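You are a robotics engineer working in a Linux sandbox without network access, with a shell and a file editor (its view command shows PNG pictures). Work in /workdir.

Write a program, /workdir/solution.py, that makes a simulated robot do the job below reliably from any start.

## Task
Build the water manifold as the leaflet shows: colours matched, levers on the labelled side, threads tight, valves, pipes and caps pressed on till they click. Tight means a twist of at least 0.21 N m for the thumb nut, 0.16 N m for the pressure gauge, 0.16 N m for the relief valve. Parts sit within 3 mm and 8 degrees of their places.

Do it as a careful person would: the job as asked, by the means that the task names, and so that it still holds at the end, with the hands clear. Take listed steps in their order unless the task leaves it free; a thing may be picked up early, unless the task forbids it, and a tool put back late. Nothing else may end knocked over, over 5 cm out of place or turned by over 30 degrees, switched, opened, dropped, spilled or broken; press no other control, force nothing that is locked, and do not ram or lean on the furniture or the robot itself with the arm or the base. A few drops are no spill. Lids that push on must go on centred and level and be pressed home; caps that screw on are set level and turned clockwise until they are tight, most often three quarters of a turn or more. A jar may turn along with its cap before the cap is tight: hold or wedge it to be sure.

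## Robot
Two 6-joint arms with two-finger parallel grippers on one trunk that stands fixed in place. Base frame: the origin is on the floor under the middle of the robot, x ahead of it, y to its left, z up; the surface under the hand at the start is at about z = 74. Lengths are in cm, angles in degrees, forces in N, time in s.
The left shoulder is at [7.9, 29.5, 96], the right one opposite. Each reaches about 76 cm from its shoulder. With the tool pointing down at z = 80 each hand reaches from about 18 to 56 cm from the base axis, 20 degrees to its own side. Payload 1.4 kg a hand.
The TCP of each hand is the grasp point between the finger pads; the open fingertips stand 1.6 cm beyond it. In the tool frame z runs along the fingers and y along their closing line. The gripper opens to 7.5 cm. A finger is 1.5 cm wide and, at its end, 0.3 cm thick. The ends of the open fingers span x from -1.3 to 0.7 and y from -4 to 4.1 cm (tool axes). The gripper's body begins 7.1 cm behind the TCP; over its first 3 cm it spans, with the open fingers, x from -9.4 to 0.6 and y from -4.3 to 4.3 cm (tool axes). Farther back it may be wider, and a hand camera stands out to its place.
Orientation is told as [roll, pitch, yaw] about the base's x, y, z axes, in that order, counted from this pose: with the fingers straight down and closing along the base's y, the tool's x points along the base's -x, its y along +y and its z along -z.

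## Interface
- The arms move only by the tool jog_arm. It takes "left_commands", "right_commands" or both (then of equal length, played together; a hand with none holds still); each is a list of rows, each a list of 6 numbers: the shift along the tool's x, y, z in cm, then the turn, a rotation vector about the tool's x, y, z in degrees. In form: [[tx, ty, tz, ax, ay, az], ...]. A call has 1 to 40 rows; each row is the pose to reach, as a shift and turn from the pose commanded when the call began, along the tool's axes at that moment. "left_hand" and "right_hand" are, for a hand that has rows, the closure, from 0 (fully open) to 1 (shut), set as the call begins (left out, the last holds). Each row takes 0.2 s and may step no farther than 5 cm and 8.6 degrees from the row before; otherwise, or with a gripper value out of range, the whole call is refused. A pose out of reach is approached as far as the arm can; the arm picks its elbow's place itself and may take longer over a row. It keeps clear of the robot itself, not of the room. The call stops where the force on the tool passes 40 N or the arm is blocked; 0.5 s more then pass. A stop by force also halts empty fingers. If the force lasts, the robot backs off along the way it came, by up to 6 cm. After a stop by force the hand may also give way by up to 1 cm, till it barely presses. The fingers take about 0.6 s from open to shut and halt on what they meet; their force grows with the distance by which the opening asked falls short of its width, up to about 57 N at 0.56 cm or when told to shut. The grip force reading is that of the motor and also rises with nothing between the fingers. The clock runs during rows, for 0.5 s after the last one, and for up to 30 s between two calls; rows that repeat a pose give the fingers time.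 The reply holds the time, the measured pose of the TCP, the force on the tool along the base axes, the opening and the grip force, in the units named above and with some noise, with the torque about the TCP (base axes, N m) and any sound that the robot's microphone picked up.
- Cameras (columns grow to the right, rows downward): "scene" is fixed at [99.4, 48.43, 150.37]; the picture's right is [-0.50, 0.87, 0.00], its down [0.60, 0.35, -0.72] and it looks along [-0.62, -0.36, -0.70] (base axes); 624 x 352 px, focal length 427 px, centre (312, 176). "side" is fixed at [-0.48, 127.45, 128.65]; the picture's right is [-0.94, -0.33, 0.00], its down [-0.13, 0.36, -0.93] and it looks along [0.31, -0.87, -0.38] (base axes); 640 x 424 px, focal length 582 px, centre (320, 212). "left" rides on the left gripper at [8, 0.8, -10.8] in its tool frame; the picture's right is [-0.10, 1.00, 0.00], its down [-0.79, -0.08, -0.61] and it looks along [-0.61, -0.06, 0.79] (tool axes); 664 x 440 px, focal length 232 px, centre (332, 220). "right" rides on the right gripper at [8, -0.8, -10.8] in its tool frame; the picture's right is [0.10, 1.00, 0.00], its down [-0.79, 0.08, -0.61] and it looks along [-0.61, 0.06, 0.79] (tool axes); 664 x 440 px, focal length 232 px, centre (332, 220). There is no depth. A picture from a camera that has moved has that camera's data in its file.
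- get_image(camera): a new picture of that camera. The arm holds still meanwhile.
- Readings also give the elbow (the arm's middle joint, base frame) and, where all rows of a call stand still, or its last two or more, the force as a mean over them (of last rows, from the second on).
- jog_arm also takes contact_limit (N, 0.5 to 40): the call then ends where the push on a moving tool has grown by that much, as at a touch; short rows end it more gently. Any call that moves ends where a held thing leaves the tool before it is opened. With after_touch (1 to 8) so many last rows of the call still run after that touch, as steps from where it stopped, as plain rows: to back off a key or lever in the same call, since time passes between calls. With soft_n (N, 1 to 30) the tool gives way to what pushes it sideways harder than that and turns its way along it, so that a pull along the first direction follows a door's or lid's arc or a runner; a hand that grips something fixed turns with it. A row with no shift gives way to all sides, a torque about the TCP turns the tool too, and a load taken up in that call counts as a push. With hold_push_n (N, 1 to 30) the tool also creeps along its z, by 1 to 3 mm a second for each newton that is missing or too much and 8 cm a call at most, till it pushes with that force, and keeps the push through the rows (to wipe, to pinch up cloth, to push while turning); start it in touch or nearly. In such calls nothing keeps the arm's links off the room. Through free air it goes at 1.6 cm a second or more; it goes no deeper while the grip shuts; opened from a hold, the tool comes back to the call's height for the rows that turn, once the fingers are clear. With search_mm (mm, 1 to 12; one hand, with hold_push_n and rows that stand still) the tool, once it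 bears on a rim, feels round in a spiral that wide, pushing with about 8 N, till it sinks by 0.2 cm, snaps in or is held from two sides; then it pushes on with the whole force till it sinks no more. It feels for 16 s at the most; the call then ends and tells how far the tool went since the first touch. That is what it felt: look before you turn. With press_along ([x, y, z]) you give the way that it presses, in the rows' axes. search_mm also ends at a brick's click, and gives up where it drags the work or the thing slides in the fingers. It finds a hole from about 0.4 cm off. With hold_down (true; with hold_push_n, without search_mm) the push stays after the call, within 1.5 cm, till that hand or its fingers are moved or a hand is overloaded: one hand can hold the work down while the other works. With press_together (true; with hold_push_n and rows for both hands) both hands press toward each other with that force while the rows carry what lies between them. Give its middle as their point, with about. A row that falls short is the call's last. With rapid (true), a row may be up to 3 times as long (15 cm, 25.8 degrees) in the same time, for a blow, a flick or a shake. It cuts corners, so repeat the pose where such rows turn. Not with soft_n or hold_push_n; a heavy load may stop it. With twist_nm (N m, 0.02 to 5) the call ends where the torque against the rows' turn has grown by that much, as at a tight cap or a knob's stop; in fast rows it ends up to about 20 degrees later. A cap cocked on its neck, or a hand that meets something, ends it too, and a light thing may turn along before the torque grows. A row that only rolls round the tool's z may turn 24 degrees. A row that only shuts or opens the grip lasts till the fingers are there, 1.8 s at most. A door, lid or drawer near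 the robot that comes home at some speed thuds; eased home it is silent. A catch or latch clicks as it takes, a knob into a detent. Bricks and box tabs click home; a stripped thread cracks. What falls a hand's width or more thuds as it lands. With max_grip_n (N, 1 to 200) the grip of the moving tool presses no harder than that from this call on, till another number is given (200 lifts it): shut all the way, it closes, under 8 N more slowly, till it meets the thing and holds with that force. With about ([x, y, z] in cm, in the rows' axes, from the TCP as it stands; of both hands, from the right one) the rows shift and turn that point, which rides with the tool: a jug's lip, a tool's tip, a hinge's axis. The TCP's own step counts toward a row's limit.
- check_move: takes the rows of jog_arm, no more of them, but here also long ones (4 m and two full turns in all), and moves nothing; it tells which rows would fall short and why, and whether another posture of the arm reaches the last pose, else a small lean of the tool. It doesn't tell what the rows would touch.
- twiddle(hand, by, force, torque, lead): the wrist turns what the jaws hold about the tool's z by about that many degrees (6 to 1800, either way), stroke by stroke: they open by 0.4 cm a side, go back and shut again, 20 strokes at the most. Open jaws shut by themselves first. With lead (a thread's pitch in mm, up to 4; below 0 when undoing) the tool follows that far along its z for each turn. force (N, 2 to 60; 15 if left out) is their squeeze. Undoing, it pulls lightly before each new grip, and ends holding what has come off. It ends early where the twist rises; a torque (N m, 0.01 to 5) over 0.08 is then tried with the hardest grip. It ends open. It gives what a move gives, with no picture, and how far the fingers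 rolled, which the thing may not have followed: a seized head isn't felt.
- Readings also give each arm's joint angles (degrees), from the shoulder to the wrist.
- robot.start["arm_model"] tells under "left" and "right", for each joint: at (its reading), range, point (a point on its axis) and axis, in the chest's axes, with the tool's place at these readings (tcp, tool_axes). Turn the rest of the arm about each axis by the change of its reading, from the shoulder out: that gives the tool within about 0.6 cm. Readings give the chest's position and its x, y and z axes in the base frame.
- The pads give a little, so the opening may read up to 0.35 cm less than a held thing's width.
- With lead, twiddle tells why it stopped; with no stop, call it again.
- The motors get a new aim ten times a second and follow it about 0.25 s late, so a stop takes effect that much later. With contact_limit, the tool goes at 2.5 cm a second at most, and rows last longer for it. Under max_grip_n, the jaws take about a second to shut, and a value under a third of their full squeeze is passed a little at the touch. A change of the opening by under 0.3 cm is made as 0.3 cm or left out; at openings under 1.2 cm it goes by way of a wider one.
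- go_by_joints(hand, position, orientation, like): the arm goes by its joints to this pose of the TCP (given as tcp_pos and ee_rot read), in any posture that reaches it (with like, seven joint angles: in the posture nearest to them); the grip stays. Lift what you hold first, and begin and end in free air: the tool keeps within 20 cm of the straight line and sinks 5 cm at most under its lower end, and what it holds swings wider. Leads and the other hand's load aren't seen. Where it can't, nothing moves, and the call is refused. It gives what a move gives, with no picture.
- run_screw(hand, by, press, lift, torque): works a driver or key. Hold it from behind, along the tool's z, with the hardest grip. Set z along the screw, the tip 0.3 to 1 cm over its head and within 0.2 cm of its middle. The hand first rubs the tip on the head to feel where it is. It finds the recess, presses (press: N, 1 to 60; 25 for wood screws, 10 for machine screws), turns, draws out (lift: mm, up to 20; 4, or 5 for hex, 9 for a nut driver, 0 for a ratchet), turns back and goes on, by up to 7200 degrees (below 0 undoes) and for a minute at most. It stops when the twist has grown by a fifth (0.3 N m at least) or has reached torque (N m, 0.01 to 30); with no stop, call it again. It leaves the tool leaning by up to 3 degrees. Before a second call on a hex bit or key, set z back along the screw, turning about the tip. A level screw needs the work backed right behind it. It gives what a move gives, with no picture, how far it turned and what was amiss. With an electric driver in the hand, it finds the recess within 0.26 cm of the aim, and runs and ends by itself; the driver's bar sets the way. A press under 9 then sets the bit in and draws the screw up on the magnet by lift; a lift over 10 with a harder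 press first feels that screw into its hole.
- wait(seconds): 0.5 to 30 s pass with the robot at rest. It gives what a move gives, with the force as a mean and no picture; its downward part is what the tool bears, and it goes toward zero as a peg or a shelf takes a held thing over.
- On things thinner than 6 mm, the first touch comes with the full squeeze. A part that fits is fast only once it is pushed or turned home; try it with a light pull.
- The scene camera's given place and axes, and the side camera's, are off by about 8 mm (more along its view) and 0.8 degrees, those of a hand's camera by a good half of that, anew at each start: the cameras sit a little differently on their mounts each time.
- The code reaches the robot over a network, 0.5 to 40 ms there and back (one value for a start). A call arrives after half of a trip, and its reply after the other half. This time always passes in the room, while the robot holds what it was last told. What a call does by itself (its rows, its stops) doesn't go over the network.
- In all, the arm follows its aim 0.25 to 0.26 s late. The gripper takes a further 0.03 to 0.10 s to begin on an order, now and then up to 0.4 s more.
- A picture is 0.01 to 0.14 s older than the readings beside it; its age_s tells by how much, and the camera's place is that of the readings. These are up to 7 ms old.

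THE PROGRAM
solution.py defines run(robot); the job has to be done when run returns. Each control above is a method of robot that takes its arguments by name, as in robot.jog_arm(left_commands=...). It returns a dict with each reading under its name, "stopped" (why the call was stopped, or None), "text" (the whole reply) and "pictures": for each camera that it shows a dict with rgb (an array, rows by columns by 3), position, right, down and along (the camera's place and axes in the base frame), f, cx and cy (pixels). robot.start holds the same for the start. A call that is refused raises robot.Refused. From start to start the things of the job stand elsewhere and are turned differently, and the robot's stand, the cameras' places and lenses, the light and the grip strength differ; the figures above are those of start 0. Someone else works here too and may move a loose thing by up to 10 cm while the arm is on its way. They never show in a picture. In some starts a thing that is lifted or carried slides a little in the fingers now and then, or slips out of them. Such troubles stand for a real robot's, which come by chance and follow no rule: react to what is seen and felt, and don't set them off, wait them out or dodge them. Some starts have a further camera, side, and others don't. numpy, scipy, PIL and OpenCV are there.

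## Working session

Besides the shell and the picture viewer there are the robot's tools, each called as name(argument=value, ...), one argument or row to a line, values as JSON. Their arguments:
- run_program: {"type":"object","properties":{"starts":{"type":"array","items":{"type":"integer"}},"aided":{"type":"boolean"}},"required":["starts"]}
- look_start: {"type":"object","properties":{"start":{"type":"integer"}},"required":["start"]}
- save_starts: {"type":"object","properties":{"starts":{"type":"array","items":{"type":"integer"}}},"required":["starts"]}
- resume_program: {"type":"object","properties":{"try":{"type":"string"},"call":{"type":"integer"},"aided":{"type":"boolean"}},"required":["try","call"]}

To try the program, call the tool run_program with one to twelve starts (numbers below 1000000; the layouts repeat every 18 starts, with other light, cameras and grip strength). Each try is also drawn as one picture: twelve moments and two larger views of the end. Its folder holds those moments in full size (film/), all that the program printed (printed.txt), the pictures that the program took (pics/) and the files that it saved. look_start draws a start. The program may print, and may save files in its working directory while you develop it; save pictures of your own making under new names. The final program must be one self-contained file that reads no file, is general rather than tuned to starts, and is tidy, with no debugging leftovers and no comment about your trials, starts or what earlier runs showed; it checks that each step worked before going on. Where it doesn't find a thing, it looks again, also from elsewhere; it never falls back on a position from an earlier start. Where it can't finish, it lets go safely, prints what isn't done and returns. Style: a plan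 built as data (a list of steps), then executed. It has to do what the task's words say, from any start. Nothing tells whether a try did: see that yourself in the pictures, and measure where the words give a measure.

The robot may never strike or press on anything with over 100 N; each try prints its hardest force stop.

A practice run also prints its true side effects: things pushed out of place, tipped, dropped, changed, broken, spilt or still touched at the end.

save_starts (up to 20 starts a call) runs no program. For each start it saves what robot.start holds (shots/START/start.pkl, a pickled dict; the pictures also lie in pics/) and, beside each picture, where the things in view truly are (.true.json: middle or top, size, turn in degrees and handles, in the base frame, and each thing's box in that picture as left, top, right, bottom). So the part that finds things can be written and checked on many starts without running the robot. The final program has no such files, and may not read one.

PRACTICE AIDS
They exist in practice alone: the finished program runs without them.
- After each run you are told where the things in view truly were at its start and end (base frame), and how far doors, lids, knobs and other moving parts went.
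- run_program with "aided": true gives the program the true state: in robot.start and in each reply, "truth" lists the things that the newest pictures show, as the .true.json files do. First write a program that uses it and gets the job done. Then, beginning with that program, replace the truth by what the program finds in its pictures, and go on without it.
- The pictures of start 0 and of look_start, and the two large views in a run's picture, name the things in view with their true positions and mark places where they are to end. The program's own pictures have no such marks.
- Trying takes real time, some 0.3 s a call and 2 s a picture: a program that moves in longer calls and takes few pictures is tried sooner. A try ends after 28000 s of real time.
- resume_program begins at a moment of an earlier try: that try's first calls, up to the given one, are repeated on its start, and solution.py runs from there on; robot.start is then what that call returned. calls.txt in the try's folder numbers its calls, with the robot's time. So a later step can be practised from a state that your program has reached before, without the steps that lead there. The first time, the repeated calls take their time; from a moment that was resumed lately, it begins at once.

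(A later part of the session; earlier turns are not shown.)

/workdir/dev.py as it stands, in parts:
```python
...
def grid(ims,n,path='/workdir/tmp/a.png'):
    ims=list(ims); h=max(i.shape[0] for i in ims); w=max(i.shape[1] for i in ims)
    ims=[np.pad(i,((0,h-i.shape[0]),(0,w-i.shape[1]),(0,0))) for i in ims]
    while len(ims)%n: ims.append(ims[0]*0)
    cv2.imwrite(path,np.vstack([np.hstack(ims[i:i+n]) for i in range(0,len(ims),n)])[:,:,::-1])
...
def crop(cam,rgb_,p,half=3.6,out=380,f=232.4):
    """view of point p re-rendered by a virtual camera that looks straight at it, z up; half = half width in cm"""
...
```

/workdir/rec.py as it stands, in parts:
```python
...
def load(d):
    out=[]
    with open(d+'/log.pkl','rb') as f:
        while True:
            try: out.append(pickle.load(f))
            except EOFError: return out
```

View /workdir/tmp/a.png

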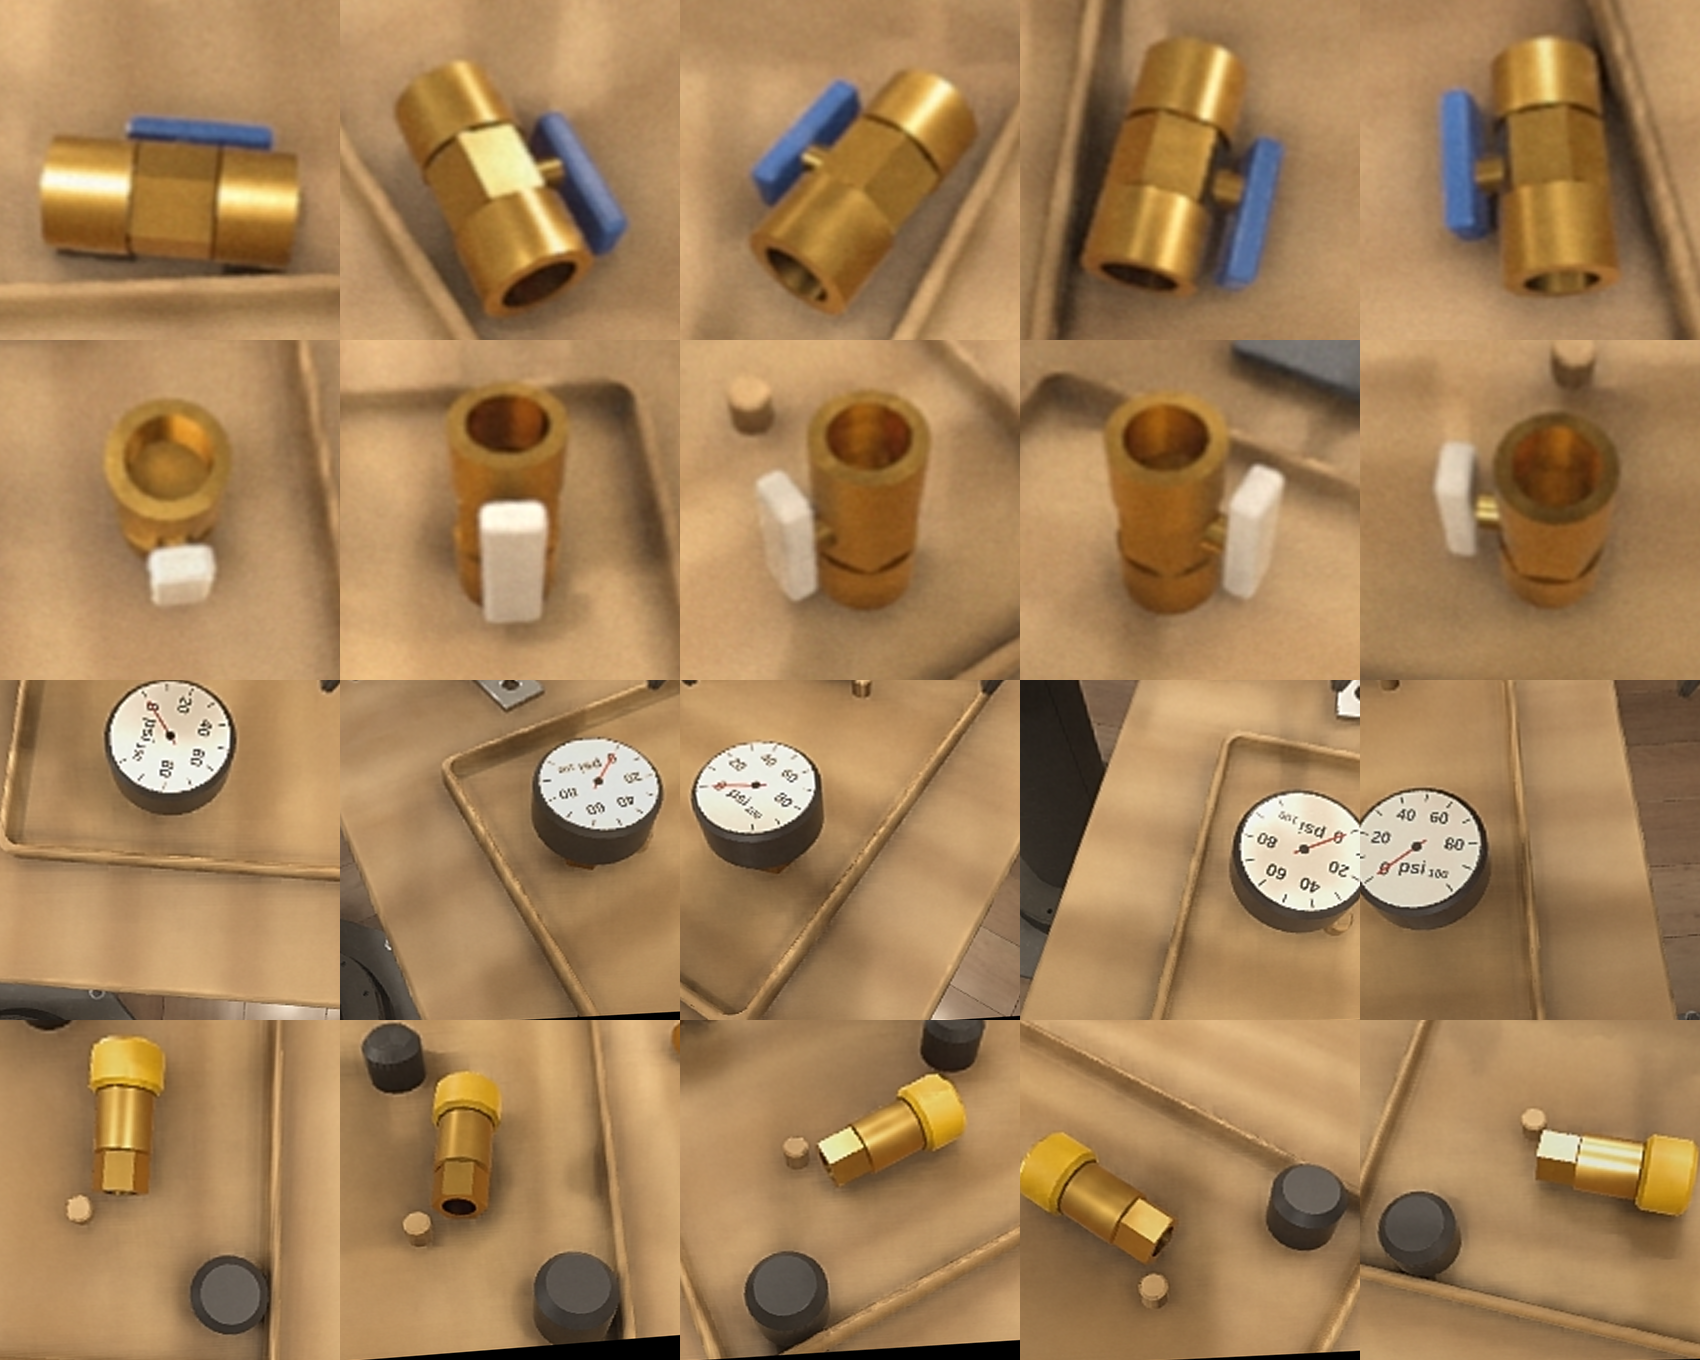

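```bash
cd /workdir; python3 - <<'E'
from dev import *
S,_,_=pickle.load(open('runs/008_start0/saved.pkl','rb'))
ims=[]
for i,h in((1,2.5),(2,2.5),(6,2.5),(7,2.5),(41,2.5),(35,4.5),(36,4.5),(47,4.5),(48,4.5),(26,4),(22,5),(23,5),(63,5),(64,5),(68,6)):
    s=S[i]; ims.append(crop(s[3],s[4],s[1],half=h,out=340)[0])
for s in S[76:80]: ims.append(np.uint8(255*(crop(s[3],s[4],s[1][:3,3]+[2,0,3],half=8,out=340)[0]/255)**.7))
s=S[69]; ims.append(crop(s[3],s[4],s[1],half=6,out=340)[0])
grid(ims,5)
E
```

```text
(no output)
```

View /workdir/tmp/a.png

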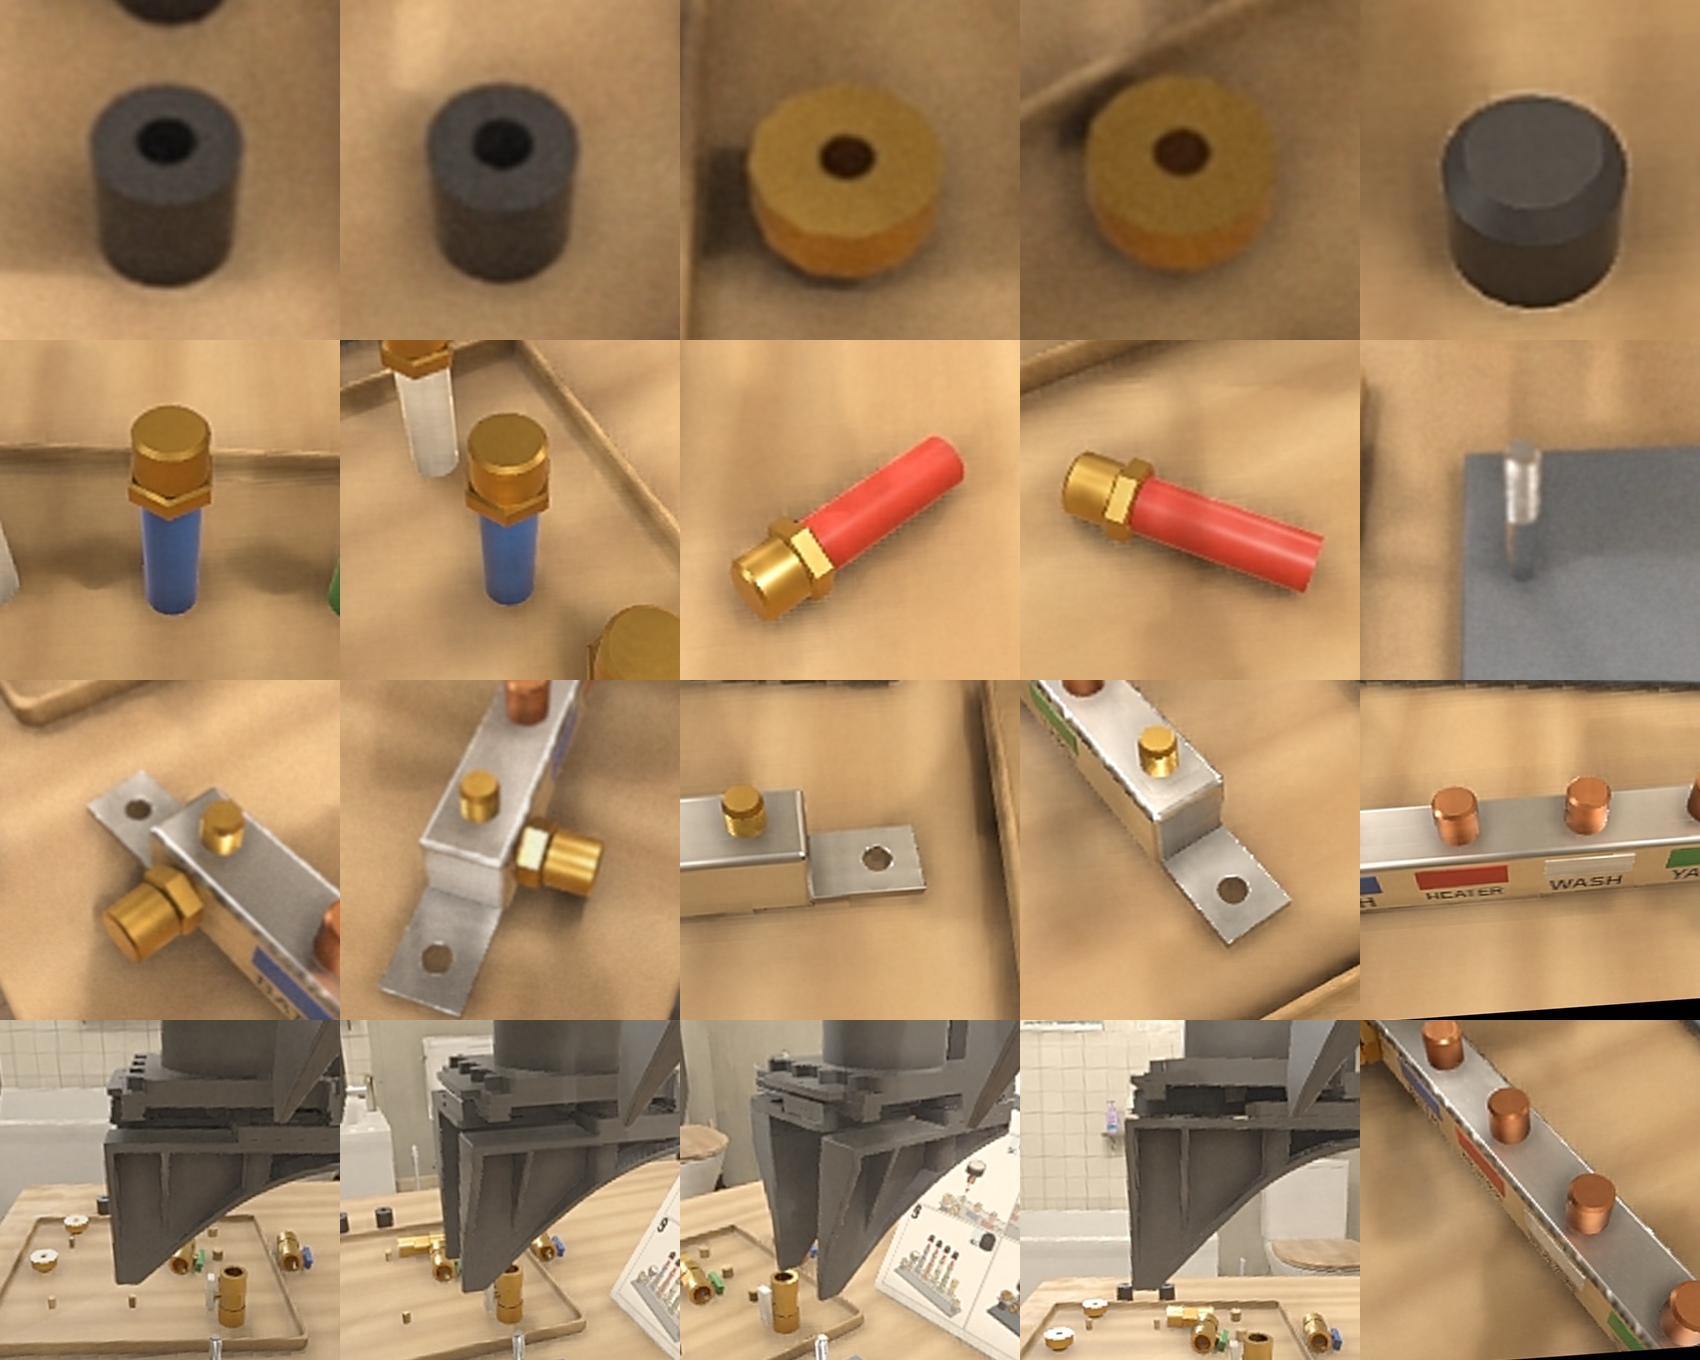

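```bash
cd /workdir && ls && wc -l src/*.py && cat build.sh
```

```text
__pycache__
ba.py
ba2.py
build.sh
dev.py
em.py
em2.py
kin.py
pics
rec.py
runs
shots
sol.py
solution.py
src
start0
tmp
  104 src/10_geometry.py
   58 src/20_solids.py
   13 src/25_parts.py
  157 src/30_vision.py
  124 src/40_arm.py
  133 src/50_motion.py
   44 src/60_world.py
  633 total
#!/bin/bash
cd /workdir; cat src/*.py > sol.py; python3 -m py_compile sol.py
```

```bash
cd /workdir && cat src/10_geometry.py src/20_solids.py src/25_parts.py src/30_vision.py
```

```text
"""Builds the water manifold with both arms.

Lengths are in cm, angles in radians unless a name says otherwise, poses are 4 x 4 matrices.
Each arm is calibrated against the mounting plate with its own hand camera; parts are found
and measured by fitting simple solid models to the pictures. The job itself is the list PLAN.
"""
import math
from dataclasses import dataclass, field

import cv2
import numpy as np
from scipy import ndimage
from scipy.spatial import ConvexHull
from scipy.spatial.transform import Rotation

X, Y, Z = np.eye(3)
DEG = math.pi / 180
TABLE = 74.0
TOOL_DOWN = np.diag([-1.0, 1.0, -1.0])


class Trouble(Exception):
    """A step did not work out."""


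# ---------------------------------------------------------------- geometry

def unit(v):
    return v / (np.linalg.norm(v, axis=-1, keepdims=True) + 1e-12)


def size(v):
    return float(np.linalg.norm(v))


def cross(a, b):
    return np.array([a[1] * b[2] - a[2] * b[1], a[2] * b[0] - a[0] * b[2], a[0] * b[1] - a[1] * b[0]])


def turn(rotvec):
    return cv2.Rodrigues(np.asarray(rotvec, float))[0]


def rotvec_of(rotation):
    return Rotation.from_matrix(rotation).as_rotvec()


def wrap(angle):
    return (angle + math.pi) % (2 * math.pi) - math.pi


def angle_about(axis, a, b):
    return math.atan2(axis @ cross(a, b), a @ b - (a @ axis) * (b @ axis))


def angle_between(a, b):
    return math.atan2(size(cross(a, b)), a @ b)


def pose(position=(0, 0, 0), rotation=None):
    result = np.eye(4)
    result[:3, 3] = position
    if rotation is not None:
        result[:3, :3] = rotation
    return result


def inverse(frame):
    back = frame[:3, :3].T
    return pose(-back @ frame[:3, 3], back)


def apply(frame, points):
    return np.asarray(points, float) @ frame[:3, :3].T + frame[:3, 3]


def swing(rotvec, pivot):
    """The rigid motion that turns about a point."""
    rotation = turn(rotvec)
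    return pose(pivot - rotation @ pivot, rotation)


def shifted(frame, shift):
    return pose(shift) @ frame


def nudged(frame, twist):
    """The frame turned about its own origin by twist[:3] and shifted by twist[3:], in outer axes."""
    return pose(frame[:3, 3] + twist[3:], turn(twist[:3]) @ frame[:3, :3])


def twist_between(start, end):
    return np.r_[rotvec_of(end[:3, :3] @ start[:3, :3].T), end[:3, 3] - start[:3, 3]]


def heading(frame):
    return math.atan2(frame[1, 0], frame[0, 0])


def tool_pose(position, yaw=0.0, pitch=0.0, roll=0.0):
    """A pose of the tool; with all angles zero the fingers point down and close along y."""
    return pose(position, turn(yaw * Z) @ turn(pitch * Y) @ turn(roll * X) @ TOOL_DOWN)


# ---------------------------------------------------------------- solid models

WOOD, BRASS, BLACK, RED, GREEN, BLUE, WHITE, GREY, STEEL = range(9)


class Solid:
    """A convex piece of a thing, in the thing's own axes."""

    def __init__(self, corners, colour):
        hull = ConvexHull(corners)
        self.corners = np.asarray(corners, float)[hull.vertices]
        self.planes = np.unique(hull.equations.round(6), axis=0)
        self.centre = self.corners.mean(0)
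        self.reach = np.linalg.norm(self.corners - self.centre, axis=1).max()
        self.colour = colour

    def entry(self, origin, rays):
        """How far along each ray it enters the solid; infinite where it misses."""
        slope = rays @ self.planes[:, :3].T
        with np.errstate(divide="ignore", invalid="ignore"):
            meets = -(self.planes[:, :3] @ origin + self.planes[:, 3]) / slope
        near = np.where(slope < 0, meets, -np.inf).max(1)
        far = np.where(slope > 0, meets, np.inf).min(1)
        return np.where((near < far) & (near > 0), near, np.inf)

    def distance(self, points):
        """A lower bound of the distance to the solid, below zero inside."""
        return (points @ self.planes[:, :3].T + self.planes[:, 3]).max(1)


def lathe(colour, *rings, sides=24, phase=0.0, at=None):
    """A solid of revolution about z from (diameter, height) rings; few sides give a prism."""
    angles = phase + np.arange(sides) * 2 * math.pi / sides
    grow = 2 / (1 + math.cos(math.pi / sides)) if sides > 8 else 1.0
    corners = np.vstack([np.c_[np.cos(angles) * grow * d / 2, np.sin(angles) * grow * d / 2, np.full(sides, z)]
                         for d, z in rings])
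    return Solid(corners if at is None else apply(at, corners), colour)


def box(colour, xs, ys, zs):
    return Solid([(x, y, z) for x in xs for y in ys for z in zs], colour)


def cast(bodies, origin, rays):
    """Distance and colour of what each ray meets first among (solids, pose) pairs."""
    depth, colour = np.full(len(rays), np.inf), np.full(len(rays), WOOD)
    for solids, frame in bodies:
        start, local = apply(inverse(frame), origin), rays @ frame[:3, :3]
        for solid in solids:
            towards = solid.centre - start
            near = np.flatnonzero(towards @ towards - (local @ towards) ** 2 < solid.reach ** 2)
            if len(near):
                meets = solid.entry(start, local[near])
                first = meets < depth[near]
                depth[near[first]], colour[near[first]] = meets[first], solid.colour
    return depth, colour


PLATE_LENGTH, PLATE_WIDTH, PLATE_TOP = 33.6, 9.0, 0.4
PLATE = [box(GREY, (-PLATE_WIDTH / 2, PLATE_WIDTH / 2), (-PLATE_LENGTH / 2, PLATE_LENGTH / 2), (0, PLATE_TOP))]
FINGER = [Solid([(-1.0, 0, 1.6), (0.3, 0, 1.6), (-1.0, 0.3, 1.6), (0.3, 0.3, 1.6),
                 (-6, 0, -6), (0.6, 0, -6), (-6, 3.5, -6), (0.6, 3.5, -6)], BLACK)]
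PALM = [box(BLACK, (-9.4, 0.9), (-6, 6), (-12, -5.5))]
MIRROR = np.diag([1.0, -1.0, 1.0, 1.0])


def hand_bodies(width):
    """The fingers and the gripper's body in the tool's axes."""
    return [(FINGER, pose(Y * width / 2)), (FINGER, MIRROR @ pose(Y * width / 2)), (PALM, np.eye(4))]


# ---------------------------------------------------------------- pictures

def colour_odds(rgb, wood):
    """For each pixel, how likely it is to show each of the colours."""
    logs = np.log(cv2.GaussianBlur(rgb, (0, 0), 0.6) + 6) - np.log(wood + 6)
    warm = logs[..., 0] - logs[..., 2]
    odds = np.full(rgb.shape[:2] + (9,), 0.01, np.float32)
    grey = 1 / (1 + np.exp((warm + 0.5 * math.log(wood[0] / wood[2])) / 0.05))
    odds[..., GREY] += grey / (1 + np.exp((logs[..., 0] + 0.1) / 0.05))
    odds[..., WOOD] += 1 - grey
    return odds / odds.sum(-1, keepdims=True)


class Shot:
    """A hand camera's picture with the pose from which it was taken."""

    def __init__(self, picture, camera, wood, hand=(), told=None):
        self.rgb = picture["rgb"].astype(np.float32)
        self.focal, self.centre = picture["f"], np.array([picture["cx"], picture["cy"]])
        self.extent = np.array(self.rgb.shape[1::-1])
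        self.camera, self.hand, self.told = camera, list(hand), told
        self.odds = colour_odds(self.rgb, wood)

    @property
    def origin(self):
        return self.camera[:3, 3]

    def fingers(self):
        return [(solids, self.camera @ frame) for solids, frame in self.hand]

    def project(self, points):
        local = (np.asarray(points) - self.origin) @ self.camera[:3, :3]
        return self.centre + self.focal * local[..., :2] / np.maximum(local[..., 2:], 0.5)

    def rays(self, pixels):
        flat = (np.asarray(pixels, float) - self.centre) / self.focal
        return unit(np.concatenate([flat, np.ones(flat.shape[:-1] + (1,))], -1) @ self.camera[:3, :3].T)

    def at_height(self, pixels, height):
        rays = self.rays(pixels)
        return self.origin + rays * (height - self.origin[2]) / np.minimum(rays[..., 2:], -1e-3)

    def inside(self, pixels, border=2):
        return ((pixels > border) & (pixels < self.extent - border)).all(-1)

    @staticmethod
    def sample(image, pixels):
        """The image's values at a two-dimensional array of pixels."""
        grid = (pixels - 0.5).astype(np.float32)
        return cv2.remap(image, grid, None, cv2.INTER_LINEAR, borderMode=cv2.BORDER_REPLICATE)


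def outline(shot, solids, frame, others, spacing):
    """Points on a thing's visible colour edges: place on the thing, pixel, normal, colours inside and outside."""
    points, normals = [], []
    for solid in solids:
        corners = apply(frame, solid.corners)
        hull = cv2.convexHull(shot.project(corners).astype(np.float32), returnPoints=False)[:, 0]
        ring = corners[np.r_[hull, hull[0]]]
        steps = np.diff(shot.project(ring), axis=0)
        run = np.r_[0, np.cumsum(np.linalg.norm(steps, axis=1))]
        along = np.arange(spacing / 2, min(run[-1], 3000), spacing)
        side = np.searchsorted(run, along) - 1
        share = (along - run[side]) / (run[side + 1] - run[side])
        points.append(ring[side] + share[:, None] * (ring[side + 1] - ring[side]))
        normals.append(unit(steps[side] @ [[0, -1], [1, 0]]))
    points, normals = np.vstack(points), np.vstack(normals)
    pixels = shot.project(points)
    keep = shot.inside(pixels, 4) & ((points - shot.origin) @ shot.camera[:3, 2] > 2)
    points, pixels, normals = points[keep], pixels[keep], normals[keep]
    count = len(points)
    rays = shot.rays(np.vstack([pixels - 0.4 * normals, pixels + 0.8 * normals, pixels + 3 * normals,
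                                pixels - 3 * normals]))
    own_depth, own = cast([(solids, frame)], shot.origin, rays[:2 * count])
    other_depth, other = cast(others, shot.origin, rays)
    distance = np.linalg.norm(points - shot.origin, axis=1)
    outer = np.where(own_depth[count:] < other_depth[count:2 * count], own[count:], other[count:2 * count])
    keep = (own_depth[:count] < distance + 0.3) & (own_depth[count:] > distance - 0.3) & (outer != own[:count])
    keep &= (other_depth.reshape(4, -1) > distance).all(0) & (own_depth[:count] > distance - 1.5)
    return apply(inverse(frame), points[keep]), pixels[keep], normals[keep], own[:count][keep], outer[keep]


def find_edges(shot, pixels, normals, inner, outer, reach):
    """How far along each normal the picture turns from the inner colour to the outer; NaN where it does not."""
    offsets = np.arange(-reach - 3, reach + 3.01, 0.5)
    lines = pixels[:, None] + offsets[None, :, None] * normals[:, None]
    rows = np.arange(len(pixels))
    rgb = ndimage.gaussian_filter1d(shot.sample(shot.rgb, lines), 1.2, axis=1)
    chance = np.zeros(lines.shape[:2], np.float32)
    for colour in np.unique(inner):
        chance[inner == colour] = shot.sample(np.ascontiguousarray(shot.odds[..., colour]), lines[inner == colour])
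    chance = ndimage.uniform_filter1d(chance, 4, axis=1)
    fits = np.roll(chance, 4, 1) * (1 - np.roll(chance, -3, 1))
    step = np.roll(rgb, -4, 1) - np.roll(rgb, 4, 1)
    slope = np.maximum((np.gradient(rgb, axis=1) * unit(step)).sum(-1), 0)
    peaks = (slope >= np.roll(slope, 1, 1)) & (slope > np.roll(slope, -1, 1)) & (abs(offsets) <= reach)
    score = peaks * fits * np.minimum(slope / (0.03 * rgb.max(-1) + 2), 1.5) * shot.inside(lines, 3)
    best = (score * (1 - 0.4 * (offsets / reach) ** 2)).argmax(1).clip(1, len(offsets) - 2)
    before, peak, after = slope[rows, best - 1], slope[rows, best], slope[rows, best + 1]
    found = offsets[best] + 0.25 * (before - after) / np.minimum(before - 2 * peak + after, -1e-6)
    return np.where(score[rows, best] > 0.12, found, np.nan)


@dataclass
class Fit:
    frame: np.ndarray
    information: np.ndarray
    hits: int
    share: float


def refine(shots, solids, frame, spread, others=(), reaches=(6, 4, 2.5, 1.5), spacing=2.0):
    """Fits a thing's pose to its edges. The spread is the covariance of the twist from the given pose."""
    prior, stiffness = frame, np.linalg.inv(spread + 1e-10 * np.eye(6))
    information, hits, total = np.zeros((6, 6)), 0, 0
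    for reach in reaches:
        marks, total = [], 0
        for shot in shots:
            points, pixels, normals, inner, outer = outline(shot, solids, frame, [*others, *shot.fingers()], spacing)
            total += len(points)
            if len(points):
                offsets = find_edges(shot, pixels, normals, inner, outer, reach)
                good = np.isfinite(offsets)
                marks.append((shot, points[good], (pixels + offsets[:, None] * normals)[good], normals[good]))
        if sum(len(mark[1]) for mark in marks) < 8:
            return Fit(frame, np.zeros((6, 6)), 0, 0.0)
        for scale in max(reach / 4, 0.4) * np.array([3, 1.5, 1, 1]):
            misses, slopes = map(np.concatenate, zip(*(edge_misses(frame, *mark) for mark in marks)))
            weights = 1 / (1 + (misses / scale) ** 2) ** 2 / scale ** 2 * min(spacing / 6, 1)
            information = slopes.T @ (slopes * weights[:, None])
            pull = slopes.T @ (weights * misses) + stiffness @ twist_between(frame, prior)
            frame = nudged(frame, np.linalg.solve(information + stiffness, pull))
        hits = int((abs(misses) < 0.8).sum())
    return Fit(frame, information, hits, hits / max(total, 1))


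def edge_misses(frame, shot, points, pixels, normals):
    """How far the found edges lie from the model's, in pixels, and how a twist of the thing changes that."""
    world = apply(frame, points)
    local = (world - shot.origin) @ shot.camera[:3, :3]
    flat = local[:, :2] / local[:, 2:]
    push = shot.focal / local[:, 2:] * np.c_[normals, -(normals * flat).sum(1)] @ shot.camera[:3, :3].T
    misses = ((pixels - shot.centre - shot.focal * flat) * normals).sum(1)
    return misses, np.c_[np.cross(world - frame[:3, 3], push), push]


def carried(covariance, start, end):
    """A twist's covariance about one point, told about another."""
    change = np.eye(6)
    change[3:, :3] = np.cross(np.eye(3), end - start).T
    return change @ covariance @ change.T


def spreads(tilt, spin, across, up):
    return np.diag([tilt * DEG, tilt * DEG, spin * DEG, across, across, up]) ** 2
```

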